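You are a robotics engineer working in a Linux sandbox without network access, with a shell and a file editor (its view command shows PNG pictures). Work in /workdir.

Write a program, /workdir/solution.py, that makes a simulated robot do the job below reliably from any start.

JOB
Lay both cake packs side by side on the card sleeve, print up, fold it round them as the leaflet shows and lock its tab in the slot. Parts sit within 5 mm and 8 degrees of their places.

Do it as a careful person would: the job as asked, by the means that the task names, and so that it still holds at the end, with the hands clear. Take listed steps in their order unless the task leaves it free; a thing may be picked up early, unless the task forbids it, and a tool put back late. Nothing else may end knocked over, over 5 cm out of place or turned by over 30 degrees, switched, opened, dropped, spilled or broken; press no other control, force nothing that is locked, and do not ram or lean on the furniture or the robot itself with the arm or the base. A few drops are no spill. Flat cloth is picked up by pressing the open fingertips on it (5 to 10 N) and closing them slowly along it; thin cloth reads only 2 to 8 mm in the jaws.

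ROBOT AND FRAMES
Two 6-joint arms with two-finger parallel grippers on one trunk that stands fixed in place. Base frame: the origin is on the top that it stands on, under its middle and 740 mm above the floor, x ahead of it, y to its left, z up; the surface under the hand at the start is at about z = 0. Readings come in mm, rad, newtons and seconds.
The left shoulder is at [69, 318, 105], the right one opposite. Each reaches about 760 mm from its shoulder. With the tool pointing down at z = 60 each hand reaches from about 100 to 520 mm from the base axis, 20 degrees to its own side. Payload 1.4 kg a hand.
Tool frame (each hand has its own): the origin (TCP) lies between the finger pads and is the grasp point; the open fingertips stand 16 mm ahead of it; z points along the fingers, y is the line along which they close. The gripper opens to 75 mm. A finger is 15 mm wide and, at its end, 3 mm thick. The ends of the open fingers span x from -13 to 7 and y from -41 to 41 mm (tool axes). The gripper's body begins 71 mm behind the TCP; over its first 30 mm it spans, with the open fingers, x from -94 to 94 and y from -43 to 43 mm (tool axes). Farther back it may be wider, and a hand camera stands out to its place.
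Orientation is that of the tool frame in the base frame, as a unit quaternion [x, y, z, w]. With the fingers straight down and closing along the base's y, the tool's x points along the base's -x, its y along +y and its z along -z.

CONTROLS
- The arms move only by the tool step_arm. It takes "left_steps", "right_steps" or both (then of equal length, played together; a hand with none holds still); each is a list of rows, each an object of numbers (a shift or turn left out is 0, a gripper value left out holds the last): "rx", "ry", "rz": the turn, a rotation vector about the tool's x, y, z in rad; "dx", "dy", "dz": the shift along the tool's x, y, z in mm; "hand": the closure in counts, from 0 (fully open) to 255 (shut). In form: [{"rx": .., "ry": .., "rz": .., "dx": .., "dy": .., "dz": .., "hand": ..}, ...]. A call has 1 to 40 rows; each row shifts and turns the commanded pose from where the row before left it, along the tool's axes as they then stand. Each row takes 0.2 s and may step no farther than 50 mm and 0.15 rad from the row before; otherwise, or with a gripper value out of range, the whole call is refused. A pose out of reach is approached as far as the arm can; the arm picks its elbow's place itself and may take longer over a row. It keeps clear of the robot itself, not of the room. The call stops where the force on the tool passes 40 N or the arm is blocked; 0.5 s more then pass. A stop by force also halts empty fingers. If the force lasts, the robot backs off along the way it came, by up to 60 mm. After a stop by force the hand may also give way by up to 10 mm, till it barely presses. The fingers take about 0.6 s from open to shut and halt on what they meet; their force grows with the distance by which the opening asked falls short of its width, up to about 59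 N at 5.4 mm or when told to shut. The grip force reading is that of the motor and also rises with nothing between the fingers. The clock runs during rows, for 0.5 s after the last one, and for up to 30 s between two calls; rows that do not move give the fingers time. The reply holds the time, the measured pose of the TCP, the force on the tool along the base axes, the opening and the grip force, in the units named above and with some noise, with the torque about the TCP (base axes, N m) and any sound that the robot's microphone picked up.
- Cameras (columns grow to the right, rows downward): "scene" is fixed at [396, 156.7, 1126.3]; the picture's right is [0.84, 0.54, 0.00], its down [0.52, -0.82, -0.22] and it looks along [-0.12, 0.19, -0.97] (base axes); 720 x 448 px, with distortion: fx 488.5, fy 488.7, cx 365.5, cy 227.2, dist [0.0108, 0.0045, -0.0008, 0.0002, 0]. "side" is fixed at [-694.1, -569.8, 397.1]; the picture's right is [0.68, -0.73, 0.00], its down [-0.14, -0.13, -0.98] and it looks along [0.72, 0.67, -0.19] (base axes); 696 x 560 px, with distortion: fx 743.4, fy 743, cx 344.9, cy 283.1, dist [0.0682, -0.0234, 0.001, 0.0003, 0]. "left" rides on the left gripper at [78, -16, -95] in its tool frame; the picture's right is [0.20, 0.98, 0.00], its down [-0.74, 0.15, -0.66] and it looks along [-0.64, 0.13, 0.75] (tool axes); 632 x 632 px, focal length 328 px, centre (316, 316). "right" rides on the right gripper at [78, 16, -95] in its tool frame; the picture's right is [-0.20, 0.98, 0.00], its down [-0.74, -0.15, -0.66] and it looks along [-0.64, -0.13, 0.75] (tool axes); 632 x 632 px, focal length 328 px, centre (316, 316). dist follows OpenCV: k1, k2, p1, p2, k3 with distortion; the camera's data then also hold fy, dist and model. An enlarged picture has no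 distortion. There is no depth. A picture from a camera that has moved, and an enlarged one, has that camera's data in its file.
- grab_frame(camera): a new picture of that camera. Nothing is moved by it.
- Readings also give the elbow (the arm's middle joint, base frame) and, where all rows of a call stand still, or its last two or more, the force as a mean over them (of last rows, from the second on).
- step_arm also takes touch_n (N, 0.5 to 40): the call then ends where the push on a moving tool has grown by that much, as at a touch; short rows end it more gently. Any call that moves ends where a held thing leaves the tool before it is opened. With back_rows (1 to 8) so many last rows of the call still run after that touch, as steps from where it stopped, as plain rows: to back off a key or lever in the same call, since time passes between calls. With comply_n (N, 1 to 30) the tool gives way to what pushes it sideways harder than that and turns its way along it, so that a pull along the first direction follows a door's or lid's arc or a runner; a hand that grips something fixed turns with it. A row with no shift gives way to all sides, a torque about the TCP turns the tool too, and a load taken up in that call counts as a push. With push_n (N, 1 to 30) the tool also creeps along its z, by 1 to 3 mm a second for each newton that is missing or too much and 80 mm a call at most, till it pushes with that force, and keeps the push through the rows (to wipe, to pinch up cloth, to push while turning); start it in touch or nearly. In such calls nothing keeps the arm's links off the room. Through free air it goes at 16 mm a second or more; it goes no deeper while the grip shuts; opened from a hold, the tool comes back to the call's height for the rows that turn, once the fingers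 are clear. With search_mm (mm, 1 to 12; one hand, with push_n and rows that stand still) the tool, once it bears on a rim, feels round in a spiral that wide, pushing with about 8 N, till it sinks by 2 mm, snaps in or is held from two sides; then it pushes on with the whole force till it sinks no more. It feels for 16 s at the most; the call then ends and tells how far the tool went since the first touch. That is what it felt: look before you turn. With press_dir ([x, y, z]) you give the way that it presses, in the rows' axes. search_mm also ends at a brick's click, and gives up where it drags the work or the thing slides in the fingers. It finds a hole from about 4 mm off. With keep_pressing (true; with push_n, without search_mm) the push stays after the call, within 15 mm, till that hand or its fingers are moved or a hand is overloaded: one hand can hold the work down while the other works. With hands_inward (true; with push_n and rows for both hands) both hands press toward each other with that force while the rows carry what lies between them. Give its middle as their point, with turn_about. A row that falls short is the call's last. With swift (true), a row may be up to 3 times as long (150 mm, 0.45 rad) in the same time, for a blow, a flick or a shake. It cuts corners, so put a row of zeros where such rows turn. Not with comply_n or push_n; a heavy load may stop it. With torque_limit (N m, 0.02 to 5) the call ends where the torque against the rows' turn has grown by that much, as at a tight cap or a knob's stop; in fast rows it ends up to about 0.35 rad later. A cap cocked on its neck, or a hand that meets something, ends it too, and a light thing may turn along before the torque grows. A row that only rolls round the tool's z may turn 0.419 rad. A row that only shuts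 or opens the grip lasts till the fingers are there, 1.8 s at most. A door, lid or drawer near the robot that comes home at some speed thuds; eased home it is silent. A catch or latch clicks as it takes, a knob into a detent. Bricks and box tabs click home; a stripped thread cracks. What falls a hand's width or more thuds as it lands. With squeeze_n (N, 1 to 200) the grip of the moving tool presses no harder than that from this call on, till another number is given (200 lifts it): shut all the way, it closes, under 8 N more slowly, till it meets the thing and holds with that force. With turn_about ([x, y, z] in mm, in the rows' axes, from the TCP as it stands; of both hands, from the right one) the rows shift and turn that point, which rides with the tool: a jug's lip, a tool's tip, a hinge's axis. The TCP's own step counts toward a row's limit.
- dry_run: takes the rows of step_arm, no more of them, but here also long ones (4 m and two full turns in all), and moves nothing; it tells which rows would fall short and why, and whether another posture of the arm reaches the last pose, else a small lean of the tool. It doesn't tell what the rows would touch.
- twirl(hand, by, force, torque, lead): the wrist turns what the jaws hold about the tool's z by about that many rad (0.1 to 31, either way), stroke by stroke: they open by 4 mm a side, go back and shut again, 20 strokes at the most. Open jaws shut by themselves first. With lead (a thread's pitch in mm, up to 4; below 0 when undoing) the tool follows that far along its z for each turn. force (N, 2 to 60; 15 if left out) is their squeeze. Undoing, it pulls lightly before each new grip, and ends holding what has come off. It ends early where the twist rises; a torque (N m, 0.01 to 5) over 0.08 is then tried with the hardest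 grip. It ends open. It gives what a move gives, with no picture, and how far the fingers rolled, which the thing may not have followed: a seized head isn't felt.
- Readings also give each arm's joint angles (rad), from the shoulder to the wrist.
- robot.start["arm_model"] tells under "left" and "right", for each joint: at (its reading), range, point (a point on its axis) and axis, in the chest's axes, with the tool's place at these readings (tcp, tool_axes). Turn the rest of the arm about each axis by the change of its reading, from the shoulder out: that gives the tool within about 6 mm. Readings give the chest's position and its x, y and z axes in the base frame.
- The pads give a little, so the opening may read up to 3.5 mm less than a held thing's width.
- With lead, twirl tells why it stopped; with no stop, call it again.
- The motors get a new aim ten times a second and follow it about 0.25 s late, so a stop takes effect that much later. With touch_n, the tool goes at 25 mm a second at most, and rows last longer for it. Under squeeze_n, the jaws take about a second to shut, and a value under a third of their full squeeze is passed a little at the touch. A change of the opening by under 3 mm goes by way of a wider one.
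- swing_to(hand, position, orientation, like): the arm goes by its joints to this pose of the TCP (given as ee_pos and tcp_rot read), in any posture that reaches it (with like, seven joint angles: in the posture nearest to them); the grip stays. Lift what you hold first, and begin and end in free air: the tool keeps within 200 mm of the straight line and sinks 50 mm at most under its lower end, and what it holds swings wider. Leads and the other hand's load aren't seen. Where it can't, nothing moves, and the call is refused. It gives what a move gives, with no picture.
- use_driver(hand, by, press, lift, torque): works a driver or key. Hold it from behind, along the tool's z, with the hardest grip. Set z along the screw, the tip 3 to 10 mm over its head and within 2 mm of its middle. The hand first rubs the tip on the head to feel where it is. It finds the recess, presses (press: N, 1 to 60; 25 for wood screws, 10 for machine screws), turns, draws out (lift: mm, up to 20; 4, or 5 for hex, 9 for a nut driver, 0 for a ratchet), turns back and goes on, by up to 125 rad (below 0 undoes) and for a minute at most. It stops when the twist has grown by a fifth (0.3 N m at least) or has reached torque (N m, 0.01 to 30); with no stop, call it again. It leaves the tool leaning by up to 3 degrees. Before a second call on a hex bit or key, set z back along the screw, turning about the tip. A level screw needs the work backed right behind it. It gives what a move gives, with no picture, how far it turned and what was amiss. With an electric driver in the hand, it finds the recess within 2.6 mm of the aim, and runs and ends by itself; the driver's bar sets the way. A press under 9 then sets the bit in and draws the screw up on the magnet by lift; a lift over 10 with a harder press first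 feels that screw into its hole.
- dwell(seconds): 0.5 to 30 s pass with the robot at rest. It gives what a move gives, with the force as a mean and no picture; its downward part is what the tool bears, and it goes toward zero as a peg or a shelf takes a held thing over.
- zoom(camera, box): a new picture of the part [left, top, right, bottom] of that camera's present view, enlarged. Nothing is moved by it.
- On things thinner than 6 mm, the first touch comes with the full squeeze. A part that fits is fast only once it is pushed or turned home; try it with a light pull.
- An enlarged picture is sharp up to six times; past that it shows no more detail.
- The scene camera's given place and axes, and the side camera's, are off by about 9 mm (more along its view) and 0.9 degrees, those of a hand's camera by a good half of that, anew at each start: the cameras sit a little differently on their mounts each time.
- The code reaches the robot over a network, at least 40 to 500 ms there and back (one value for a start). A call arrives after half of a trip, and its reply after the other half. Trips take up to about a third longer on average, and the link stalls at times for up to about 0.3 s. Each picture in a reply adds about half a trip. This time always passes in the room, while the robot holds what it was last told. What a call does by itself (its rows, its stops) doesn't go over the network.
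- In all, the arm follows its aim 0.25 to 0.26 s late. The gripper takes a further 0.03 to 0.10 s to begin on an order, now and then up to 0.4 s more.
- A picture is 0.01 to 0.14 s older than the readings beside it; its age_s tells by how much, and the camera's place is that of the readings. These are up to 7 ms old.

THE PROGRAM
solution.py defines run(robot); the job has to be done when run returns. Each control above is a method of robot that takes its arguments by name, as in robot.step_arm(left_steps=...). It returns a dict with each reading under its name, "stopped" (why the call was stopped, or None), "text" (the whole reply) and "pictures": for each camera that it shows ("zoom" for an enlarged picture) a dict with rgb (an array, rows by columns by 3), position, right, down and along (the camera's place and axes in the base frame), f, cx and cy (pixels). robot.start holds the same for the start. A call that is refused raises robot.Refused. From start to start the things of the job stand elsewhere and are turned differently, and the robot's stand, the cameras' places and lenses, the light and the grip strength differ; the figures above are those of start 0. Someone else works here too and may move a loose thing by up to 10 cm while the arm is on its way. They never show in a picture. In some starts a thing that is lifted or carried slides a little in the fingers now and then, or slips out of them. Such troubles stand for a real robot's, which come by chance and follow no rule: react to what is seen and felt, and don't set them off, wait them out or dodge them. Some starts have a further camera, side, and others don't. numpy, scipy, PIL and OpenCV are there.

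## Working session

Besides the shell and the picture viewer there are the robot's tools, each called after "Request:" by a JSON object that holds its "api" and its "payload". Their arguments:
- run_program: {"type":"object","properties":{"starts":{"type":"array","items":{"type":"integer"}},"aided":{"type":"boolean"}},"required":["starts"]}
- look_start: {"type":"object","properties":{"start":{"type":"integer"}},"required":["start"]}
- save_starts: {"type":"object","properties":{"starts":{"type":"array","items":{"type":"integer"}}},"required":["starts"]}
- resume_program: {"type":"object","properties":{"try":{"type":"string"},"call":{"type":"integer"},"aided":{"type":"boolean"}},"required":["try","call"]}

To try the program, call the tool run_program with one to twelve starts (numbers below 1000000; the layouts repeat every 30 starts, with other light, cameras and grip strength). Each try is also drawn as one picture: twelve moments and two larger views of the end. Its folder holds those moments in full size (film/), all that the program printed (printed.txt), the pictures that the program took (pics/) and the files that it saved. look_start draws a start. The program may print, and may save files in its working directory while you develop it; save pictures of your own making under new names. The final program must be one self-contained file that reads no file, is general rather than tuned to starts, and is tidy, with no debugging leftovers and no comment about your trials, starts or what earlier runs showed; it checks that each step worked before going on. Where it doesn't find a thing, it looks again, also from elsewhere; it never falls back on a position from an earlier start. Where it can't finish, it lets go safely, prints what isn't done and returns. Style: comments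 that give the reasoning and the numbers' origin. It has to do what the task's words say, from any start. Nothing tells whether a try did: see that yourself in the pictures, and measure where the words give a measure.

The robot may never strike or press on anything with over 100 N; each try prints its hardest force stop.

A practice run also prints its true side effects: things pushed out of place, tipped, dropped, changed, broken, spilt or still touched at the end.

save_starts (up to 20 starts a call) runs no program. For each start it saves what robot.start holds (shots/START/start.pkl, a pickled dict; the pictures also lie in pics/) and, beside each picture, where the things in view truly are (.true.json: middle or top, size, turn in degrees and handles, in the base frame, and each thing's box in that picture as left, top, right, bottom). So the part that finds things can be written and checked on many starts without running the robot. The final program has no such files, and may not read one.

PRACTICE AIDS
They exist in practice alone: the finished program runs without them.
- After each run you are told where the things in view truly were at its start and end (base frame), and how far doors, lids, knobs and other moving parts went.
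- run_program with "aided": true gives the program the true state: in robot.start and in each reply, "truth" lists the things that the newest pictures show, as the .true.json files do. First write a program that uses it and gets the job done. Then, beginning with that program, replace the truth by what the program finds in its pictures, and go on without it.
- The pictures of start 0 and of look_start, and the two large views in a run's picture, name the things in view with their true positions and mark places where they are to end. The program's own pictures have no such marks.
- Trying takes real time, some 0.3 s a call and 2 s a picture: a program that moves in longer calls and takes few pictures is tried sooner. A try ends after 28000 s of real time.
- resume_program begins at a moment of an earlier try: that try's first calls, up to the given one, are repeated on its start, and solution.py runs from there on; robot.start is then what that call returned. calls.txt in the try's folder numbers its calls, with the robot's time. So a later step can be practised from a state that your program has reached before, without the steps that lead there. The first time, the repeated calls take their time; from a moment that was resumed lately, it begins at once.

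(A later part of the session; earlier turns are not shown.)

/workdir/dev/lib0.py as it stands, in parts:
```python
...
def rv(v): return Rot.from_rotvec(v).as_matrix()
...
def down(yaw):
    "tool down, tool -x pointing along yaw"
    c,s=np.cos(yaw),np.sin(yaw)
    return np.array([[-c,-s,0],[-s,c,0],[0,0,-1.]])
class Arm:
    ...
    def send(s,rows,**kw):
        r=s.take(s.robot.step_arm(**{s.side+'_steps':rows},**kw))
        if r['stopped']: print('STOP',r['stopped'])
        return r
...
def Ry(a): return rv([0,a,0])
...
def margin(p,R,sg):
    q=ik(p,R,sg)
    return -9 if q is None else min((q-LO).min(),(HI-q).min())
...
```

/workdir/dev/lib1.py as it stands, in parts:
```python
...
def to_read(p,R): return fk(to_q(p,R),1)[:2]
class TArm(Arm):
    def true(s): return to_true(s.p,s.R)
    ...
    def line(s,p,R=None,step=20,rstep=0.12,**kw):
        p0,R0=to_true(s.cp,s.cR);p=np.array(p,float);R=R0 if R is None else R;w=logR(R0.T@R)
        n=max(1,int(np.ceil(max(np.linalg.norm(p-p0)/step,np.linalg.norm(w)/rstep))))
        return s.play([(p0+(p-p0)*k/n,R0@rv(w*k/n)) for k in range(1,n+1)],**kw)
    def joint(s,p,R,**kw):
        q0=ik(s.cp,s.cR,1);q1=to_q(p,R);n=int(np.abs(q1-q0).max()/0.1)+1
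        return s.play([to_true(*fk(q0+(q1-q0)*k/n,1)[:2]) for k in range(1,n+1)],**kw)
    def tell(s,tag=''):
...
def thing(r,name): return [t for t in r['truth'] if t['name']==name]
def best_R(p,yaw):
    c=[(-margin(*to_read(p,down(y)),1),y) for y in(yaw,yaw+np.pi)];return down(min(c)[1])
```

Request:
{"api": "resume_program", "payload": {"try": "008_start29", "call": 33, "aided": true}}

```text
start 29: the program ran to its end; ended at 119 s after 43 calls; force stops 0; side effects: none; picture: runs/011_start29/film.png
truly, at the start (base frame, mm): card sleeve middle [228.0, 286.0, 1.0], turned -135.0 degrees; cake pack middle [390.0, 533.0, 20.0], turned 119.0 degrees; cake pack middle [517.0, 381.0, 20.0], turned 135.0 degrees; twin pack leaflet middle [391.0, 76.0, 133.0], turned -137.0 degrees; card sleeve side wall middle [170.0, 228.0, 1.0], turned to -0.0 degrees (shut 90.0, open 0.0)
truly, at the end (base frame, mm): card sleeve middle [304.0, 362.0, 1.0], turned -122.0 degrees; cake pack middle [351.0, 554.0, 20.0], turned 129.0 degrees; cake pack middle [318.0, 384.0, 22.0], turned 148.0 degrees; card sleeve side wall middle [260.0, 292.0, 1.0], turned to 0.0 degrees (shut 90.0, open 0.0); card sleeve top panel middle [221.0, 228.0, 1.0], turned to -0.0 degrees (shut 90.0, open 0.0); card sleeve tab wall middle [182.0, 166.0, 8.0], turned to 20.0 degrees (shut 90.0, open 0.0); twin pack leaflet middle [391.0, 76.0, 133.0], turned -137.0 degrees
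truly, parts that move: card sleeve side wall turns from 90 (shut) to 0 (open) degrees: -0 at the start, -0 to 0.1 on the way, 0 at the end; card sleeve top panel turns from 90 (shut) to 0 (open) degrees: 0 at the start, 0 to 0 on the way, -0 at the end; card sleeve tab wall turns from 90 (shut) to 0 (open) degrees: 20 at the start, 20 to 20 on the way, 20 at the end
=20.0 sid=0.0 P[-183, -60, 20]71/0 P[-124, 172, 20]77/0 []
grip t 88.5 w 49.0 lag [-0.2  2.2  4.1] sleeve [305.0, 367.0, 1.0] -122.0 t0 tip [-126.1  171.    26.9] F [-0.7  1.5  1.4] top=0.0 tab=20.0 sid=0.0 P[-183, -60, 20]71/0 P[-124, 172, 20]77/0 []
lift t 91.1 w 49.0 lag [1.  2.8 3.3] sleeve [305.0, 367.0, 1.0] -122.0 t0 tip [-130.2  175.5   88.1] F [-1.5  2.   0.1] top=0.0 tab=20.0 sid=0.0 P[-183, -60, 20]71/0 P[-133, 180, 83]76/18 []
low t 95.1 w 49.0 lag [-0.9  2.4  4.5] sleeve [305.0, 367.0, 1.0] -122.0 t0 tip [-27.6  -2.   39.3] F [ 0.  -0.2 -1. ] top=0.0 tab=20.0 sid=0.0 P[-183, -60, 20]71/0 P[-27, 1, 33]90/0 []
down t 97.5 w 49.0 lag [-0.9  2.5  5.7] sleeve [305.0, 367.0, 1.0] -122.0 t0 tip [-27.7  -2.   27.5] F [0.5 1.3 1.9] top=0.0 tab=20.0 sid=0.1 P[-183, -60, 20]71/0 P[-27, 1, 22]90/0 []
open t 99.1 w 54.0 lag [-0.   2.1  5.5] sleeve [305.0, 367.0, 1.0] -122.0 t0 tip [-27.9  -1.1  27.3] F [-0.   0.8  0.3] top=0.0 tab=20.0 sid=-0.0 P[-183, -60, 20]71/0 P[-27, 1, 22]90/0 []
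up t 101.0 w 54.0 lag [-2.7  0.9  0.9] sleeve [305.0, 367.0, 1.0] -122.0 t0 tip [-25.4  -2.8  65.8] F [ 0.6 -0.6 -0.6] top=0.0 tab=20.0 sid=-0.0 P[-183, -60, 20]71/0 P[-27, 1, 22]90/0 []
push t 109.1 w 74.9 lag [0.6 3.9 7.4] sleeve [305.0, 367.0, 1.0] -122.0 t0 tip [-73.6  -1.4  19.3] F [-0.6  0.4  0.2] top=0.0 tab=20.0 sid=-0.0 P[-183, -60, 20]71/0 P[-27, 1, 22]90/0 []
-60 t 110.2 w 74.9 lag [-2.2  4.5  2.3] sleeve [305.0, 367.0, 1.0] -122.0 t0 tip [-62.6  -4.1  14.5] F [-0.8  0.7  0.6] top=0.0 tab=20.0 sid=-0.0 P[-183, -60, 20]71/0 P[-27, 1, 22]90/0 []
-56 t 111.3 w 74.9 lag [-1.7  4.4  4.5] sleeve [305.0, 367.0, 1.0] -122.0 t0 tip [-58.7  -3.6  16.6] F [-1.2 -0.2 -1.1] top=0.0 tab=20.0 sid=-0.0 P[-183, -60, 20]71/0 P[-27, 1, 22]90/0 []
-54 t 112.4 w 74.9 lag [-0.1  4.1  3.9] sleeve [305.0, 365.0, 1.0] -122.0 t0 tip [-59.1  -3.2  15.9] F [-0.8 -0.5  0.5] top=-0.0 tab=20.0 sid=-0.0 P[-185, -61, 20]71/0 P[-26, 0, 22]90/0 []
-52 t 113.5 w 74.9 lag [0.7 5.3 3.9] sleeve [305.0, 364.0, 1.0] -122.0 t0 tip [-59.4  -3.6  15.9] F [-2.9  0.3  1.7] top=-0.0 tab=20.0 sid=-0.0 P[-186, -62, 20]71/0 P[-26, 0, 22]90/0 []
-50 t 114.5 w 74.9 lag [0.4 4.2 3.5] sleeve [304.0, 362.0, 1.0] -122.0 t0 tip [-58.6  -3.5  15.5] F [-0.5  0.   0.2] top=-0.0 tab=20.0 sid=-0.0 P[-188, -62, 20]71/0 P[-26, 0, 22]90/0 []
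done t 117.5 w 74.9 lag [-1.2  0.8  1.1] sleeve [304.0, 362.0, 1.0] -122.0 t0 tip [-69.8  -3.2  95.1] F [ 1.8 -1.4 -0.8] top=-0.0 tab=20.0 sid=0.0 P[-188, -62, 20]71/0 P[-26, 0, 22]90/0 []
```

```bash
cd /workdir; cut -c1-260 runs/011_start29/printed.txt | head -14; cat runs/011_start29/calls.txt | tail -45 | head -12
```

```text
 t 44.4 w 74.9 lag [0.  0.  0.1] sleeve [305.0, 367.0, 1.0] -122.0 t0 tip [-13.3   7.7  41.4] F [-0.5  0.5 -1.1] top=0.0 tab=20.0 sid=0.0 P[-186, -16, 20]61/0 P[-124, 172, 20]77/0 []
above t 53.5 w 74.9 lag [0.3 2.6 5.4] sleeve [305.0, 367.0, 1.0] -122.0 t0 tip [-188.3  -17.    45.1] F [ 3.7 -0.5 -0.3] top=0.0 tab=20.0 sid=0.0 P[-166, -73, 20]63/0 P[-124, 172, 20]77/0 []
at pack t 54.8 w 74.9 lag [ 1.1  4.3 16. ] sleeve [305.0, 367.0, 1.0] -122.0 t0 tip [-190.1  -17.1   38.8] F [-2.6  0.   7.2] top=0.0 tab=20.0 sid=0.0 P[-166, -73, 20]63/0 P[-124, 172, 20]77/0 []
grip t 60.8 w 0.0 lag [-3.6 -0.1 14.7] sleeve [305.0, 367.0, 1.0] -122.0 t0 tip [-183.8  -18.6   37.9] F [1.1 0.2 5.1] top=0.0 tab=20.0 sid=0.0 P[-183, -60, 20]71/0 P[-124, 172, 20]77/0 []
lift t 63.5 w 0.0 lag [-1.9  1.7  1.4] sleeve [305.0, 367.0, 1.0] -122.0 t0 tip [-190.7  -16.5   86.2] F [-1.7  0.7  1.1] top=0.0 tab=20.0 sid=0.0 P[-183, -60, 20]71/0 P[-124, 172, 20]77/0 []
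low t 70.5 w 0.0 lag [-0.3  1.1  3.5] sleeve [305.0, 367.0, 1.0] -122.0 t0 tip [31.7 -0.8 38.5] F [ 0.9 -0.1  1.1] top=0.0 tab=20.0 sid=0.0 P[-183, -60, 20]71/0 P[-124, 172, 20]77/0 []
down t 72.9 w 0.0 lag [0.2 1.6 3.9] sleeve [305.0, 367.0, 1.0] -122.0 t0 tip [31.  -0.5 25.7] F [1.2 0.  1.2] top=0.0 tab=20.0 sid=0.0 P[-183, -60, 20]71/0 P[-124, 172, 20]77/0 []
open t 74.8 w 54.0 lag [-0.4  2.2  3.2] sleeve [305.0, 367.0, 1.0] -122.0 t0 tip [30.8 -1.3 25. ] F [-0.7 -0.7 -0.4] top=0.0 tab=20.0 sid=0.0 P[-183, -60, 20]71/0 P[-124, 172, 20]77/0 []
up t 76.7 w 54.0 lag [-0.7  1.2  1.5] sleeve [305.0, 367.0, 1.0] -122.0 t0 tip [31.8 -1.3 66.4] F [ 0.2 -0.1 -0.7] top=0.0 tab=20.0 sid=0.0 P[-183, -60, 20]71/0 P[-124, 172, 20]77/0 []
above t 83.9 w 74.9 lag [0.3 2.2 5. ] sleeve [305.0, 367.0, 1.0] -122.0 t0 tip [-126.3  171.5   44.8] F [-1.7  1.8  0.6] top=0.0 tab=20.0 sid=0.0 P[-183, -60, 20]71/0 P[-124, 172, 20]77/0 []
at pack t 85.2 w 74.9 lag [-2.4  2.5 -2. ] sleeve [305.0, 367.0, 1.0] -122.0 t0 tip [-124.9  168.8   21.2] F [-0.8  1.4 -0.3] top=0.0 tab=20.0 sid=0.0 P[-183, -60, 20]71/0 P[-124, 172, 20]77/0 []
grip t 88.5 w 49.0 lag [-0.2  2.2  4.1] sleeve [305.0, 367.0, 1.0] -122.0 t0 tip [-126.1  171.    26.9] F [-0.7  1.5  1.4] top=0.0 tab=20.0 sid=0.0 P[-183, -60, 20]71/0 P[-124, 172, 20]77/0 []
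lift t 91.1 w 49.0 lag [1.  2.8 3.3] sleeve [305.0, 367.0, 1.0] -122.0 t0 tip [-130.2  175.5   88.1] F [-1.5  2.   0.1] top=0.0 tab=20.0 sid=0.0 P[-183, -60, 20]71/0 P[-133, 180, 83]76/18 []
low t 95.1 w 49.0 lag [-0.9  2.4  4.5] sleeve [305.0, 367.0, 1.0] -122.0 t0 tip [-27.6  -2.   39.3] F [ 0.  -0.2 -1. ] top=0.0 tab=20.0 sid=0.0 P[-183, -60, 20]71/0 P[-27, 1, 33]90/0 []
32 42.8 s step_arm
33 43.1 s grab_frame
34 44.4 s step_arm
35 45.9 s step_arm
36 50.9 s step_arm
37 52.1 s step_arm
38 53.5 s step_arm
39 54.8 s step_arm
40 60.8 s step_arm
41 62.0 s step_arm
42 63.5 s step_arm
43 68.5 s step_arm
```

View /workdir/runs/011_start29/film.png

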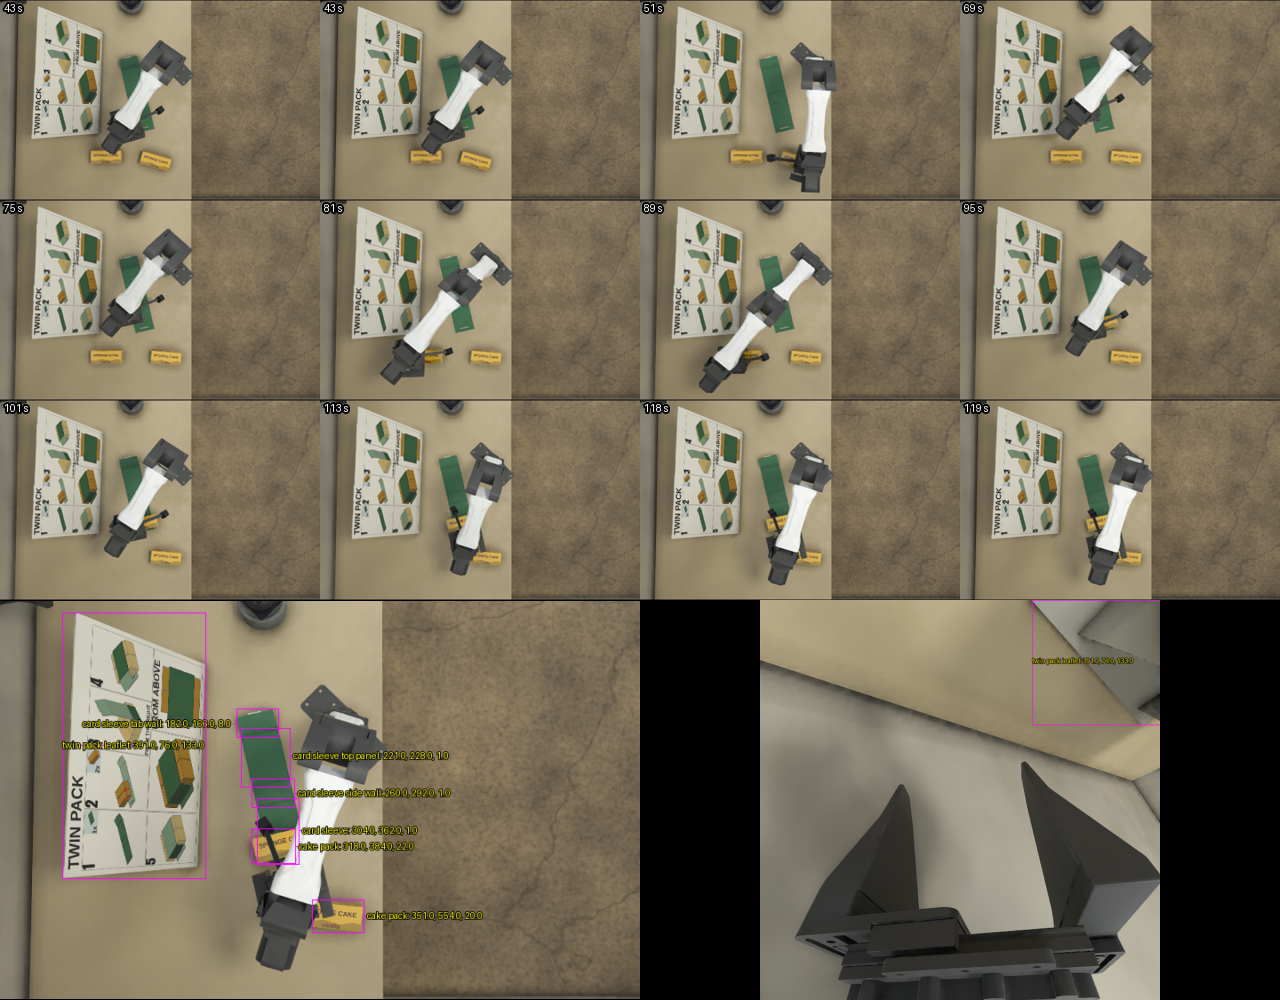

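```bash
cd /workdir; cat > dev/e6.py <<'EOF'
def run(robot):
    a=TArm(robot,'left');a.send([{}]);a.tell()
    S,Rs=a.S;ys=np.arctan2(Rs[1,0],Rs[0,0])
    packs=thing(a.r,'cake pack')
    B=np.array([60,300,0.])
    def inner(p,z):
        d=(p-B)*[1,1,0];r=np.linalg.norm(d);return B+d*min(1,360/r)+[0,0,z]
    def out(p,R,deg):
        d=(p-B)*[1,1,0];d/=np.linalg.norm(d);return rv(np.cross(d,[0,0,1])*np.radians(deg))@R
    for k,(pk,x) in enumerate(zip(packs,(32.5,-18.5))):
        c=np.array(pk['centre']);Rg=best_R(c,np.radians(pk['yaw']))
        a.line(inner(a.true()[0],100))
        a.joint(c+[0,0,80],out(c,Rg,18))
        pk=min(thing(a.r,'cake pack'),key=lambda t:np.linalg.norm(np.array(t['centre'])-c));c=np.array(pk['centre']);Rg=best_R(c,np.radians(pk['yaw']))
        a.line(c+[0,0,52],out(c,Rg,6));a.line(c+[0,0,36],Rg,step=10);a.tell('above');a.line(c+[0,0,19],step=10);a.tell('at pack')
        a.send([{'hand':255},{},{}],squeeze_n=15);a.tell('grip')
        h=a.true()[0][2]
        a.line(c+[0,0,32]);a.line(c+[0,0,80],out(c,Rg,18));a.tell('lift')
        t=S+Rs@[x,0,2+h];Rp=best_R(t,ys+np.pi/2)
        if k:
            Q=rv(Rs@[0,-np.radians(15),0]);e=S+Rs@[x-25,0,2];t=e+Q@(t-e);Rp=Q@Rp
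        a.joint(t+[0,0,60],Rp);a.line(t+[0,0,10]-k*Rs@[4,0,0],step=10);a.tell('low');robot.grab_frame(camera='left')
        a.line(t+[0,0,-4],step=3);a.tell('down')
        a.send([{'hand':72},{},{}]);a.tell('open')
        a.line(t+[0,0,10],step=3);a.tell('up')
        a.line(t+[0,0,40],step=10);a.tell('up')
        a.send([{'hand':0}],squeeze_n=200)
    a.line(S+Rs@[0,0,110]);a.tell('done')
    robot.grab_frame(camera='left');robot.grab_frame(camera='scene')
EOF
cat dev/lib0.py dev/lib1.py dev/e6.py > solution.py
```

```text
(no output)
```

Request:
{"api": "resume_program", "payload": {"try": "008_start29", "call": 33, "aided": true}}

```text
start 29: the program ran to its end; ended at 108 s after 36 calls; force stops 0; side effects: none; picture: runs/012_start29/film.png
truly, at the start (base frame, mm): card sleeve middle [228.0, 286.0, 1.0], turned -135.0 degrees; cake pack middle [390.0, 533.0, 20.0], turned 119.0 degrees; cake pack middle [517.0, 381.0, 20.0], turned 135.0 degrees; twin pack leaflet middle [391.0, 76.0, 133.0], turned -137.0 degrees; card sleeve side wall middle [170.0, 228.0, 1.0], turned to -0.0 degrees (shut 90.0, open 0.0)
truly, at the end (base frame, mm): card sleeve middle [309.0, 372.0, 1.0], turned -122.0 degrees; cake pack middle [351.0, 554.0, 20.0], turned 130.0 degrees; cake pack middle [320.0, 391.0, 22.0], turned 148.0 degrees; card sleeve side wall middle [265.0, 303.0, 1.0], turned to 0.0 degrees (shut 90.0, open 0.0); card sleeve top panel middle [225.0, 239.0, 1.0], turned to -0.0 degrees (shut 90.0, open 0.0); card sleeve tab wall middle [186.0, 176.0, 8.0], turned to 20.0 degrees (shut 90.0, open 0.0); twin pack leaflet middle [391.0, 76.0, 133.0], turned -137.0 degrees
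truly, parts that move: card sleeve side wall turns from 90 (shut) to 0 (open) degrees: -0 at the start, -0 to -0 on the way, 0 at the end; card sleeve top panel turns from 90 (shut) to 0 (open) degrees: 0 at the start, 0 to 0 on the way, -0 at the end; card sleeve tab wall turns from 90 (shut) to 0 (open) degrees: 20 at the start, 20 to 20 on the way, 20 at the end
.0 P[-183, -60, 20]72/0 P[-124, 172, 20]77/0 []
open t 74.5 w 54.0 lag [-0.9  2.   2.9] sleeve [305.0, 367.0, 1.0] -122.0 t0 tip [31.4 -1.8 38.8] F [-0.6  0.4  0.3] top=0.0 tab=20.0 sid=0.0 P[-183, -60, 20]72/0 P[-124, 172, 20]77/0 []
up t 76.3 w 54.0 lag [-0.5  0.9  0.4] sleeve [305.0, 367.0, 1.0] -122.0 t0 tip [32.  -0.9 50.3] F [-1.   0.1  0. ] top=0.0 tab=20.0 sid=0.0 P[-183, -60, 20]72/0 P[-124, 172, 20]77/0 []
up t 78.0 w 54.0 lag [-2.2 -0.1 -0.9] sleeve [305.0, 367.0, 1.0] -122.0 t0 tip [33.7 -1.9 79.1] F [-1.1  1.1  0.1] top=0.0 tab=20.0 sid=0.0 P[-183, -60, 20]72/0 P[-124, 172, 20]77/0 []
above t 85.2 w 74.9 lag [-0.2  2.2  3.5] sleeve [305.0, 367.0, 1.0] -122.0 t0 tip [-126.2  171.    43.2] F [ 2.5 -3.4 -1. ] top=0.0 tab=20.0 sid=0.0 P[-183, -60, 20]72/0 P[-124, 172, 20]77/0 []
at pack t 86.5 w 74.9 lag [-0.7  0.7  1.6] sleeve [305.0, 367.0, 1.0] -122.0 t0 tip [-124.6  171.2   24.6] F [-0.3  2.  -0.7] top=0.0 tab=20.0 sid=0.0 P[-183, -60, 20]72/0 P[-124, 172, 20]77/0 []
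grip t 89.8 w 49.3 lag [-0.2  0.4  1.6] sleeve [305.0, 367.0, 1.0] -122.0 t0 tip [-124.6  171.8   24.5] F [ 0.9 -0.9  0.7] top=0.0 tab=20.0 sid=0.0 P[-183, -60, 20]72/0 P[-122, 171, 21]77/0 []
lift t 92.4 w 49.3 lag [-0.3  3.8  2.5] sleeve [305.0, 367.0, 1.0] -122.0 t0 tip [-130.3  173.8   87.3] F [-0.9  1.8  0.4] top=0.0 tab=20.0 sid=0.0 P[-183, -60, 20]72/0 P[-131, 178, 85]76/18 []
low t 96.3 w 49.3 lag [0.  1.6 3.5] sleeve [305.0, 367.0, 1.0] -122.0 t0 tip [-31.2  -0.8  45.3] F [ 0.2 -1.5 -1.9] top=0.0 tab=20.0 sid=0.0 P[-183, -60, 20]72/0 P[-30, 0, 42]90/15 []
down t 98.8 w 49.3 lag [0.5 2.9 3.3] sleeve [305.0, 367.0, 1.0] -122.0 t0 tip [-28.5  -1.   31.2] F [-0.1  0.3 -0.1] top=0.0 tab=20.0 sid=0.0 P[-183, -60, 20]72/0 P[-28, -1, 28]90/15 []
open t 100.4 w 54.4 lag [0.2 2.8 2.9] sleeve [310.0, 374.0, 1.0] -122.0 t0 tip [-19.7  -1.8  30.8] F [-0.2 -0.2  0.2] top=-0.0 tab=20.0 sid=-0.0 P[-174, -61, 20]72/0 P[-21, 0, 22]90/0 []
up t 102.3 w 54.4 lag [-0.7  2.4 -0.9] sleeve [309.0, 373.0, 1.0] -122.0 t0 tip [-20.2  -2.1  41. ] F [-0.8 -0.6 -0.1] top=-0.0 tab=20.0 sid=-0.0 P[-176, -60, 20]72/0 P[-22, -1, 22]90/0 []
up t 104.0 w 54.4 lag [-1.4  1.4 -0.6] sleeve [309.0, 372.0, 1.0] -122.0 t0 tip [-19.8  -2.7  71.4] F [-0.3 -0.2 -0.9] top=-0.0 tab=20.0 sid=0.0 P[-177, -61, 20]72/0 P[-22, -1, 22]90/0 []
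done t 106.6 w 74.9 lag [0.4 3.9 0.6] sleeve [309.0, 372.0, 1.0] -122.0 t0 tip [ 7.  -2.4 94.9] F [-1.5 -0.1 -0.1] top=-0.0 tab=20.0 sid=0.0 P[-177, -61, 20]72/0 P[-22, -1, 22]90/0 []
```

```bash
cd /workdir; d=$(ls -d runs/* | tail -1); cut -c1-260 $d/printed.txt; tail -3 $d/calls.txt
```

```text
 t 44.4 w 74.9 lag [0.  0.  0.1] sleeve [305.0, 367.0, 1.0] -122.0 t0 tip [-13.3   7.7  41.4] F [-0.5  0.5 -1.1] top=0.0 tab=20.0 sid=0.0 P[-186, -16, 20]61/0 P[-124, 172, 20]77/0 []
above t 53.4 w 74.9 lag [-0.2  3.3  6. ] sleeve [305.0, 367.0, 1.0] -122.0 t0 tip [-188.6  -17.7   45.8] F [2.6 0.1 0.3] top=0.0 tab=20.0 sid=0.0 P[-166, -73, 20]63/0 P[-124, 172, 20]77/0 []
at pack t 54.7 w 74.9 lag [ 0.8  4.  16.3] sleeve [305.0, 367.0, 1.0] -122.0 t0 tip [-189.7  -17.2   39. ] F [-1.8 -0.1  6. ] top=0.0 tab=20.0 sid=0.0 P[-166, -73, 20]63/0 P[-124, 172, 20]77/0 []
grip t 60.8 w 0.0 lag [-3.3  0.1 14.8] sleeve [305.0, 367.0, 1.0] -122.0 t0 tip [-184.1  -18.5   38. ] F [ 1.  -0.9  4.7] top=0.0 tab=20.0 sid=0.0 P[-183, -60, 20]72/0 P[-124, 172, 20]77/0 []
lift t 63.4 w 0.0 lag [-1.7  2.2  1.4] sleeve [305.0, 367.0, 1.0] -122.0 t0 tip [-191.2  -16.5   86.1] F [-1.2  1.3  0.8] top=0.0 tab=20.0 sid=0.0 P[-183, -60, 20]72/0 P[-124, 172, 20]77/0 []
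low t 70.2 w 0.0 lag [-0.5  1.7  4. ] sleeve [305.0, 367.0, 1.0] -122.0 t0 tip [31.4 -1.1 53.8] F [ 1.  -0.4  0.6] top=0.0 tab=20.0 sid=0.0 P[-183, -60, 20]72/0 P[-124, 172, 20]77/0 []
down t 72.6 w 0.0 lag [-0.7  2.   4.1] sleeve [305.0, 367.0, 1.0] -122.0 t0 tip [31.3 -1.4 40. ] F [ 0.7 -0.6  0.1] top=0.0 tab=20.0 sid=0.0 P[-183, -60, 20]72/0 P[-124, 172, 20]77/0 []
open t 74.5 w 54.0 lag [-0.9  2.   2.9] sleeve [305.0, 367.0, 1.0] -122.0 t0 tip [31.4 -1.8 38.8] F [-0.6  0.4  0.3] top=0.0 tab=20.0 sid=0.0 P[-183, -60, 20]72/0 P[-124, 172, 20]77/0 []
up t 76.3 w 54.0 lag [-0.5  0.9  0.4] sleeve [305.0, 367.0, 1.0] -122.0 t0 tip [32.  -0.9 50.3] F [-1.   0.1  0. ] top=0.0 tab=20.0 sid=0.0 P[-183, -60, 20]72/0 P[-124, 172, 20]77/0 []
up t 78.0 w 54.0 lag [-2.2 -0.1 -0.9] sleeve [305.0, 367.0, 1.0] -122.0 t0 tip [33.7 -1.9 79.1] F [-1.1  1.1  0.1] top=0.0 tab=20.0 sid=0.0 P[-183, -60, 20]72/0 P[-124, 172, 20]77/0 []
above t 85.2 w 74.9 lag [-0.2  2.2  3.5] sleeve [305.0, 367.0, 1.0] -122.0 t0 tip [-126.2  171.    43.2] F [ 2.5 -3.4 -1. ] top=0.0 tab=20.0 sid=0.0 P[-183, -60, 20]72/0 P[-124, 172, 20]77/0 []
at pack t 86.5 w 74.9 lag [-0.7  0.7  1.6] sleeve [305.0, 367.0, 1.0] -122.0 t0 tip [-124.6  171.2   24.6] F [-0.3  2.  -0.7] top=0.0 tab=20.0 sid=0.0 P[-183, -60, 20]72/0 P[-124, 172, 20]77/0 []
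grip t 89.8 w 49.3 lag [-0.2  0.4  1.6] sleeve [305.0, 367.0, 1.0] -122.0 t0 tip [-124.6  171.8   24.5] F [ 0.9 -0.9  0.7] top=0.0 tab=20.0 sid=0.0 P[-183, -60, 20]72/0 P[-122, 171, 21]77/0 []
lift t 92.4 w 49.3 lag [-0.3  3.8  2.5] sleeve [305.0, 367.0, 1.0] -122.0 t0 tip [-130.3  173.8   87.3] F [-0.9  1.8  0.4] top=0.0 tab=20.0 sid=0.0 P[-183, -60, 20]72/0 P[-131, 178, 85]76/18 []
low t 96.3 w 49.3 lag [0.  1.6 3.5] sleeve [305.0, 367.0, 1.0] -122.0 t0 tip [-31.2  -0.8  45.3] F [ 0.2 -1.5 -1.9] top=0.0 tab=20.0 sid=0.0 P[-183, -60, 20]72/0 P[-30, 0, 42]90/15 []
down t 98.8 w 49.3 lag [0.5 2.9 3.3] sleeve [305.0, 367.0, 1.0] -122.0 t0 tip [-28.5  -1.   31.2] F [-0.1  0.3 -0.1] top=0.0 tab=20.0 sid=0.0 P[-183, -60, 20]72/0 P[-28, -1, 28]90/15 []
open t 100.4 w 54.4 lag [0.2 2.8 2.9] sleeve [310.0, 374.0, 1.0] -122.0 t0 tip [-19.7  -1.8  30.8] F [-0.2 -0.2  0.2] top=-0.0 tab=20.0 sid=-0.0 P[-174, -61, 20]72/0 P[-21, 0, 22]90/0 []
up t 102.3 w 54.4 lag [-0.7  2.4 -0.9] sleeve [309.0, 373.0, 1.0] -122.0 t0 tip [-20.2  -2.1  41. ] F [-0.8 -0.6 -0.1] top=-0.0 tab=20.0 sid=-0.0 P[-176, -60, 20]72/0 P[-22, -1, 22]90/0 []
up t 104.0 w 54.4 lag [-1.4  1.4 -0.6] sleeve [309.0, 372.0, 1.0] -122.0 t0 tip [-19.8  -2.7  71.4] F [-0.3 -0.2 -0.9] top=-0.0 tab=20.0 sid=0.0 P[-177, -61, 20]72/0 P[-22, -1, 22]90/0 []
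done t 106.6 w 74.9 lag [0.4 3.9 0.6] sleeve [309.0, 372.0, 1.0] -122.0 t0 tip [ 7.  -2.4 94.9] F [-1.5 -0.1 -0.1] top=-0.0 tab=20.0 sid=0.0 P[-177, -61, 20]72/0 P[-22, -1, 22]90/0 []
67 106.6 s step_arm
68 107.0 s grab_frame
69 107.5 s grab_frame
```

```bash
cd /workdir; python - <<'EOF'
s=open('dev/e6.py').read()
s=s.replace("""        pk=min(thing(a.r,'cake pack'),key=lambda t:np.linalg.norm(np.array(t['centre'])-c));c=np.array(pk['centre']);Rg=best_R(c,np.radians(pk['yaw']))
        a.line(c+[0,0,52],out(c,Rg,6));a.line(c+[0,0,36],Rg,step=10);a.tell('above');""","""        a.tell('high')
        while True:
            a.line(c+[0,0,52],out(c,Rg,6));a.tell('mid');a.line(c+[0,0,42],Rg,step=10);a.tell('above')
            pk=min(thing(a.r,'cake pack'),key=lambda t:np.linalg.norm(np.array(t['centre'])-c));moved=np.linalg.norm(c-pk['centre'])>3
            c=np.array(pk['centre']);Rg=best_R(c,np.radians(pk['yaw']))
            if not moved: break
        """)
open('dev/e6.py','w').write(s)
EOF
cat dev/lib0.py dev/lib1.py dev/e6.py > solution.py; cat > dev/last.sh <<'EOF'
#!/bin/bash
d=$(ls -d /workdir/runs/* | tail -1); echo $d; cut -c1-${1:-260} $d/printed.txt; tail -1 $d/calls.txt
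EOF
chmod +x dev/last.sh
```

```text
(no output)
```

Request:
{"api": "resume_program", "payload": {"try": "008_start29", "call": 33, "aided": true}}

```text
start 29: the program ran to its end; ended at 109 s after 38 calls; force stops 0; side effects: none; picture: runs/013_start29/film.png
truly, at the start (base frame, mm): card sleeve middle [228.0, 286.0, 1.0], turned -135.0 degrees; cake pack middle [390.0, 533.0, 20.0], turned 119.0 degrees; cake pack middle [517.0, 381.0, 20.0], turned 135.0 degrees; twin pack leaflet middle [391.0, 76.0, 133.0], turned -137.0 degrees; card sleeve side wall middle [170.0, 228.0, 1.0], turned to -0.0 degrees (shut 90.0, open 0.0)
truly, at the end (base frame, mm): card sleeve middle [305.0, 367.0, 1.0], turned -122.0 degrees; cake pack middle [285.0, 343.0, 22.0], turned -32.0 degrees; cake pack middle [318.0, 387.0, 22.0], turned 148.0 degrees; card sleeve side wall middle [262.0, 297.0, 1.0], turned to 0.1 degrees (shut 90.0, open 0.0); card sleeve top panel middle [222.0, 233.0, 1.0], turned to -0.1 degrees (shut 90.0, open 0.0); card sleeve tab wall middle [183.0, 171.0, 8.0], turned to 20.0 degrees (shut 90.0, open 0.0); twin pack leaflet middle [391.0, 76.0, 133.0], turned -137.0 degrees
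truly, parts that move: card sleeve side wall turns from 90 (shut) to 0 (open) degrees: -0 at the start, -0 to 0.1 on the way, 0.1 at the end; card sleeve top panel turns from 90 (shut) to 0 (open) degrees: 0 at the start, -0.1 to 0 on the way, -0.1 at the end; card sleeve tab wall turns from 90 (shut) to 0 (open) degrees: 20 at the start, 20 to 20 on the way, 20 at the end
top=-0.1 tab=20.0 sid=0.0 P[31, -4, 22]90/0 P[-124, 172, 20]77/0 []
up t 77.9 w 54.0 lag [-0.8  1.9  0.1] sleeve [305.0, 367.0, 1.0] -122.0 t0 tip [31.3 -1.6 69.2] F [ 0.5 -0.2 -1. ] top=-0.1 tab=20.0 sid=0.0 P[31, -4, 22]90/0 P[-124, 172, 20]77/0 []
high t 82.5 w 74.9 lag [0.9 0.6 4.4] sleeve [305.0, 367.0, 1.0] -122.0 t0 tip [-128.5  176.4   89.1] F [ 2.5 -2.5 -2.5] top=-0.1 tab=20.0 sid=0.0 P[31, -4, 22]90/0 P[-124, 172, 20]77/0 []
mid t 83.7 w 74.9 lag [ 0.8 -1.5  3.1] sleeve [305.0, 367.0, 1.0] -122.0 t0 tip [-124.8  174.9   59. ] F [ 2.8 -2.6 -0.8] top=-0.1 tab=20.0 sid=0.0 P[31, -4, 22]90/0 P[-124, 172, 20]77/0 []
above t 85.0 w 74.9 lag [-0.1  0.8  3.5] sleeve [305.0, 367.0, 1.0] -122.0 t0 tip [-125.   171.8   49.3] F [ 1.8 -3.7 -1.2] top=-0.1 tab=20.0 sid=0.0 P[31, -4, 22]90/0 P[-124, 172, 20]77/0 []
at pack t 86.6 w 74.9 lag [-0.6  2.4 -0.1] sleeve [305.0, 367.0, 1.0] -122.0 t0 tip [-125.9  170.4   22.9] F [-3.2  3.3  1.3] top=-0.1 tab=20.0 sid=0.0 P[31, -4, 22]90/0 P[-124, 172, 20]77/0 []
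grip t 90.3 w 49.0 lag [0.1 2.8 3.1] sleeve [305.0, 367.0, 1.0] -122.0 t0 tip [-126.7  170.9   26. ] F [-0.3  0.6 -0.7] top=-0.1 tab=20.0 sid=0.0 P[31, -4, 22]90/0 P[-124, 172, 20]77/0 []
lift t 93.0 w 49.0 lag [-1.2  4.7 -0.9] sleeve [305.0, 367.0, 1.0] -122.0 t0 tip [-130.6  172.6   84. ] F [-2.6  3.7  0.1] top=-0.1 tab=20.0 sid=0.0 P[31, -4, 22]90/0 P[-133, 180, 82]76/18 []
low t 97.0 w 49.0 lag [-1.7  2.3  4.1] sleeve [305.0, 367.0, 1.0] -122.0 t0 tip [-31.2  -2.6  47.3] F [-0.1  0.3 -0.1] top=-0.1 tab=20.0 sid=0.0 P[31, -4, 22]90/0 P[-29, 1, 42]90/14 []
down t 99.5 w 49.0 lag [-0.3  2.9  3.4] sleeve [305.0, 367.0, 1.0] -122.0 t0 tip [-28.5  -1.8  32.6] F [ 0.5 -0.5  0.3] top=-0.1 tab=20.0 sid=0.0 P[31, -4, 22]90/0 P[-27, 1, 28]90/14 []
open t 101.2 w 54.0 lag [-0.6  2.5  3.3] sleeve [305.0, 367.0, 1.0] -122.0 t0 tip [-28.   -1.9  32.5] F [0.8 0.2 1.1] top=-0.1 tab=20.0 sid=0.0 P[31, -4, 22]90/0 P[-27, 1, 25]90/7 []
up t 103.1 w 54.0 lag [-1.3  1.8 -1.6] sleeve [305.0, 367.0, 1.0] -122.0 t0 tip [-26.8  -2.   41.9] F [-0.4 -1.   0. ] top=-0.1 tab=20.0 sid=0.1 P[31, -4, 22]90/0 P[-24, 0, 22]90/0 []
up t 104.8 w 54.0 lag [-1.4  3.1  0.1] sleeve [305.0, 367.0, 1.0] -122.0 t0 tip [-27.9  -2.7  73.6] F [ 0.3 -0.3 -1.1] top=-0.1 tab=20.0 sid=0.1 P[31, -4, 22]90/0 P[-24, 0, 22]90/0 []
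done t 107.3 w 74.9 lag [-0.3  5.   2.2] sleeve [305.0, 367.0, 1.0] -122.0 t0 tip [ 0.1 -2.7 96.4] F [-1.2  0.3  1.1] top=-0.1 tab=20.0 sid=0.1 P[31, -4, 22]90/0 P[-24, 0, 22]90/0 []
```

```bash
/workdir/dev/last.sh | head -16
```

```text
/workdir/runs/013_start29
 t 44.4 w 74.9 lag [0.  0.  0.1] sleeve [305.0, 367.0, 1.0] -122.0 t0 tip [-13.3   7.7  41.4] F [-0.5  0.5 -1.1] top=0.0 tab=20.0 sid=0.0 P[-186, -16, 20]61/0 P[-124, 172, 20]77/0 []
high t 50.8 w 74.9 lag [-2.1  0.1  3.3] sleeve [305.0, 367.0, 1.0] -122.0 t0 tip [-189.2  -15.8   88. ] F [-1.2  0.1  0.2] top=0.0 tab=20.0 sid=0.0 P[-186, -16, 20]61/0 P[-124, 172, 20]77/0 []
mid t 52.2 w 74.9 lag [-0.1  2.4  4.5] sleeve [305.0, 367.0, 1.0] -122.0 t0 tip [-189.5  -16.5   60.3] F [ 3.4 -1.7 -1.4] top=0.0 tab=20.0 sid=0.0 P[-167, -71, 20]63/0 P[-124, 172, 20]77/0 []
above t 53.5 w 74.9 lag [-0.7  3.   5.8] sleeve [305.0, 367.0, 1.0] -122.0 t0 tip [-188.   -17.9   51.7] F [ 3.4 -0.2 -0.3] top=0.0 tab=20.0 sid=0.0 P[-166, -73, 20]63/0 P[-124, 172, 20]77/0 []
mid t 55.2 w 74.9 lag [-1.1  1.4  2.3] sleeve [305.0, 367.0, 1.0] -122.0 t0 tip [-167.7  -74.    58.5] F [-1.2 -0.  -0.5] top=0.0 tab=20.0 sid=0.0 P[-166, -73, 20]63/0 P[-124, 172, 20]77/0 []
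above t 56.4 w 74.9 lag [-1.2  1.2  4.4] sleeve [305.0, 367.0, 1.0] -122.0 t0 tip [-166.1  -74.2   50.2] F [1.5 0.6 0. ] top=0.0 tab=20.0 sid=0.0 P[-166, -73, 20]63/0 P[-124, 172, 20]77/0 []
at pack t 57.9 w 74.9 lag [-0.5  1.6  6.3] sleeve [305.0, 367.0, 1.0] -122.0 t0 tip [-166.7  -73.9   29.2] F [-0.4 -0.   0.1] top=0.0 tab=20.0 sid=0.0 P[-166, -73, 20]63/0 P[-124, 172, 20]77/0 []
grip t 61.0 w 49.0 lag [-1.2  1.6  4.4] sleeve [305.0, 367.0, 1.0] -122.0 t0 tip [-166.4  -74.5   27.2] F [ 0.  -0.8 -0.2] top=0.0 tab=20.0 sid=0.0 P[-164, -74, 20]63/0 P[-124, 172, 20]77/0 []
lift t 63.6 w 49.0 lag [-2.7  1.   0.8] sleeve [305.0, 367.0, 1.0] -122.0 t0 tip [-169.6  -74.2   85.7] F [-2.4  1.1 -0.5] top=0.0 tab=20.0 sid=0.0 P[-169, -73, 77]64/17 P[-124, 172, 20]77/0 []
low t 70.3 w 49.0 lag [-1.9  1.7  2.1] sleeve [305.0, 367.0, 1.0] -122.0 t0 tip [32.2 -2.3 41.2] F [-0.1 -0.3  0.6] top=0.0 tab=20.0 sid=0.0 P[32, -6, 33]90/1 P[-124, 172, 20]77/0 []
down t 72.7 w 49.0 lag [0.4 0.9 5.3] sleeve [305.0, 367.0, 1.0] -122.0 t0 tip [31.6 -0.  30.5] F [-1.3  1.7  1.4] top=-0.0 tab=20.0 sid=0.1 P[31, -5, 23]90/1 P[-124, 172, 20]77/0 []
open t 74.3 w 54.0 lag [-0.3  1.5  4.9] sleeve [305.0, 367.0, 1.0] -122.0 t0 tip [31.5 -0.9 30. ] F [-0.5 -0.1  0.6] top=-0.1 tab=20.0 sid=0.0 P[31, -4, 22]90/0 P[-124, 172, 20]77/0 []
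up t 76.2 w 54.0 lag [-0.5  1.  -0.6] sleeve [305.0, 367.0, 1.0] -122.0 t0 tip [32.  -1.  38.6] F [-0.7 -0.6 -0.3] top=-0.1 tab=20.0 sid=0.0 P[31, -4, 22]90/0 P[-124, 172, 20]77/0 []
up t 77.9 w 54.0 lag [-0.8  1.9  0.1] sleeve [305.0, 367.0, 1.0] -122.0 t0 tip [31.3 -1.6 69.2] F [ 0.5 -0.2 -1. ] top=-0.1 tab=20.0 sid=0.0 P[31, -4, 22]90/0 P[-124, 172, 20]77/0 []
high t 82.5 w 74.9 lag [0.9 0.6 4.4] sleeve [305.0, 367.0, 1.0] -122.0 t0 tip [-128.5  176.4   89.1] F [ 2.5 -2.5 -2.5] top=-0.1 tab=20.0 sid=0.0 P[31, -4, 22]90/0 P[-124, 172, 20]77/0 []
```

```bash
cd /workdir; cat >> dev/lib1.py <<'EOF'
def lean_pose(a,x,z,lean,y=0,yaw=90,fy=0):
    "tip at (x,y,z) in the sleeve frame S0; lean>0: body toward +x; fy: offset of the tip along sleeve x from the middle"
    S,Rs=a.S0;R=Rs@Ry(np.radians(lean))@down(np.radians(yaw));ex=Rs@Ry(np.radians(lean))@[1,0,0]
    return S+Rs@[x,y,z]-R@[0,0,16]-ex*fy,R
EOF
cat > dev/e7.py <<'EOF'
def run(robot):
    a=TArm(robot,'left');a.send([{'hand':255},{},{},{}],squeeze_n=200);a.tell();a.S0=a.S
    for yaw in (90,-90):
        print(yaw,[round(margin(*to_read(*lean_pose(a,*w,yaw=yaw)),1),2) for w in [(280,3,40),(110,90,30),(-30,47,0)]])
    yaw=90
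    a.line(*lean_pose(a,100,100,0,yaw=np.degrees(np.arctan2(*(a.S[1].T@-a.true()[1][:,0])[1::-1]))))
    a.joint(*lean_pose(a,280,60,40,yaw=yaw));a.tell('over')
    a.line(*lean_pose(a,280,3,40,yaw=yaw),step=10);a.tell('down');robot.grab_frame(camera='left')
    for w in [(255,3,40),(240,4,40),(225,8,40),(200,25,40),(180,45,40),(160,62,40),(135,80,35),(110,92,30),(85,100,25),(60,102,20),(35,100,15),(10,92,10),(-10,78,5),(-25,60,0),(-30,45,0)]:
        a.line(*lean_pose(a,*w,yaw=yaw),step=8);a.tell(w)
    robot.grab_frame(camera='left');robot.grab_frame(camera='side')
    for w in [(-25,60,0),(-10,78,5),(10,92,10),(60,102,20),(120,110,30)]:
        a.line(*lean_pose(a,*w,yaw=yaw),step=8);a.tell(w)
    robot.grab_frame(camera='side')
EOF
cat dev/lib0.py dev/lib1.py dev/e7.py > solution.py; tail -2 runs/013_start29/calls.txt
```

```text
70 107.7 s grab_frame
71 108.3 s grab_frame
```

Request:
{"api": "resume_program", "payload": {"try": "013_start29", "call": 71, "aided": true}}

```text
start 29: the program ran to its end; ended at 155 s after 28 calls; force stops 0; side effects: none; picture: runs/014_start29/film.png
truly, at the start (base frame, mm): card sleeve middle [228.0, 286.0, 1.0], turned -135.0 degrees; cake pack middle [390.0, 533.0, 20.0], turned 119.0 degrees; cake pack middle [517.0, 381.0, 20.0], turned 135.0 degrees; twin pack leaflet middle [391.0, 76.0, 133.0], turned -137.0 degrees; card sleeve side wall middle [170.0, 228.0, 1.0], turned to -0.0 degrees (shut 90.0, open 0.0)
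truly, at the end (base frame, mm): card sleeve middle [454.0, 593.0, 1.0], turned -123.0 degrees; cake pack middle [433.0, 569.0, 22.0], turned -33.0 degrees; cake pack middle [467.0, 612.0, 22.0], turned 147.0 degrees; card sleeve tab wall middle [327.0, 401.0, 16.0], turned to 20.8 degrees (shut 90.0, open 0.0); twin pack leaflet middle [391.0, 76.0, 133.0], turned -137.0 degrees; card sleeve top panel middle [367.0, 462.0, 5.0], turned to -0.5 degrees (shut 90.0, open 0.0); card sleeve side wall middle [408.0, 525.0, 2.0], turned to 2.9 degrees (shut 90.0, open 0.0)
truly, parts that move: card sleeve side wall turns from 90 (shut) to 0 (open) degrees: -0 at the start, -0 to 18 on the way, 2.9 at the end; card sleeve top panel turns from 90 (shut) to 0 (open) degrees: 0 at the start, -0.5 to 13.8 on the way, -0.5 at the end; card sleeve tab wall turns from 90 (shut) to 0 (open) degrees: 20 at the start, 20 to 29.1 on the way, 20.8 at the end
30) t 131.8 w 0.0 lag [-1.2 -3.7 -0.9] sleeve [362.0, 455.0, 1.0] -122.0 t0 tip [218.2  -0.8  91.4] F [1.7 1.5 0.2] top=13.6 tab=29.0 sid=14.7 P[31, -4, 22]90/0 P[-24, 0, 22]90/0 []
(85, 100, 25) t 133.5 w 0.0 lag [-1.8 -2.3 -2.5] sleeve [374.0, 474.0, 1.0] -122.0 t0 tip [215.   -2.3  97.8] F [0.8 0.8 0. ] top=13.8 tab=28.9 sid=16.7 P[31, -4, 22]90/0 P[-23, 1, 22]90/0 []
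(60, 102, 20) t 135.2 w 0.0 lag [-2.2 -3.4 -0.3] sleeve [387.0, 493.0, 1.0] -122.0 t0 tip [214.1  -3.1 102.1] F [ 0.7  0.4 -1.5] top=13.8 tab=29.1 sid=18.0 P[32, -5, 22]90/0 P[-22, 0, 22]90/0 []
(35, 100, 15) t 136.9 w 0.0 lag [-2.5 -3.2 -0. ] sleeve [402.0, 516.0, 1.0] -122.0 t0 tip [216.8  -4.1 100.3] F [ 0.4 -0.9  0. ] top=13.2 tab=29.1 sid=17.8 P[32, -5, 22]90/0 P[-22, 0, 22]90/0 []
(10, 92, 10) t 138.6 w 0.0 lag [-2.1 -4.5 -0.1] sleeve [419.0, 541.0, 1.0] -122.0 t0 tip [222.9  -4.2  92.3] F [ 0.2 -0.6 -1. ] top=11.3 tab=28.7 sid=16.2 P[31, -5, 22]90/0 P[-23, 1, 22]90/0 []
(-10, 78, 5) t 140.3 w 0.0 lag [-4.  -3.3 -0.2] sleeve [435.0, 565.0, 1.0] -123.0 t0 tip [232.   -3.   78.1] F [ 0.1 -0.8 -0.8] top=8.8 tab=28.5 sid=13.2 P[32, -5, 22]90/0 P[-23, 1, 22]90/0 []
(-25, 60, 0) t 142.1 w 0.0 lag [-3.3 -4.7 -0.6] sleeve [448.0, 584.0, 1.0] -123.0 t0 tip [240.6  -2.6  59.7] F [ 1.6  0.1 -0.8] top=5.8 tab=27.5 sid=9.7 P[32, -5, 22]90/0 P[-23, 1, 22]90/0 []
(-30, 45, 0) t 143.3 w 0.0 lag [-3.  -3.4  1. ] sleeve [454.0, 593.0, 1.0] -123.0 t0 tip [245.2  -3.1  46.3] F [ 0.4 -0.2  0.5] top=3.9 tab=26.8 sid=7.1 P[32, -5, 22]90/0 P[-23, 1, 22]90/0 []
(-25, 60, 0) t 145.6 w 0.0 lag [-1.8 -2.4 -4.2] sleeve [454.0, 593.0, 1.0] -123.0 t0 tip [248.7  -2.6  55.9] F [-0.7  0.  -0.3] top=-0.5 tab=20.8 sid=2.9 P[32, -5, 22]90/0 P[-23, 1, 22]90/0 []
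(-10, 78, 5) t 147.5 w 0.0 lag [-0.7 -3.2 -2.7] sleeve [454.0, 593.0, 1.0] -123.0 t0 tip [263.8  -1.   75.5] F [-0.7  0.  -0.5] top=-0.5 tab=20.8 sid=2.9 P[32, -5, 22]90/0 P[-23, 1, 22]90/0 []
(10, 92, 10) t 149.1 w 0.0 lag [ 0.7 -3.  -1.3] sleeve [454.0, 593.0, 1.0] -123.0 t0 tip [283.    0.5  90.9] F [-0.3  0.8 -0.3] top=-0.5 tab=20.8 sid=2.9 P[32, -5, 22]90/0 P[-23, 1, 22]90/0 []
(60, 102, 20) t 151.4 w 0.0 lag [ 1.8 -4.3  0.1] sleeve [454.0, 593.0, 1.0] -123.0 t0 tip [333.    2.9 102.3] F [ 0.3 -0.4  0.5] top=-0.5 tab=20.8 sid=2.9 P[32, -5, 22]90/0 P[-23, 1, 22]90/0 []
(120, 110, 30) t 153.9 w 0.0 lag [ 0.5 -2.9 -0.6] sleeve [454.0, 593.0, 1.0] -123.0 t0 tip [392.7   2.3 109.4] F [0.9 1.6 0.6] top=-0.5 tab=20.8 sid=2.9 P[32, -5, 22]90/0 P[-23, 1, 22]90/0 []
```

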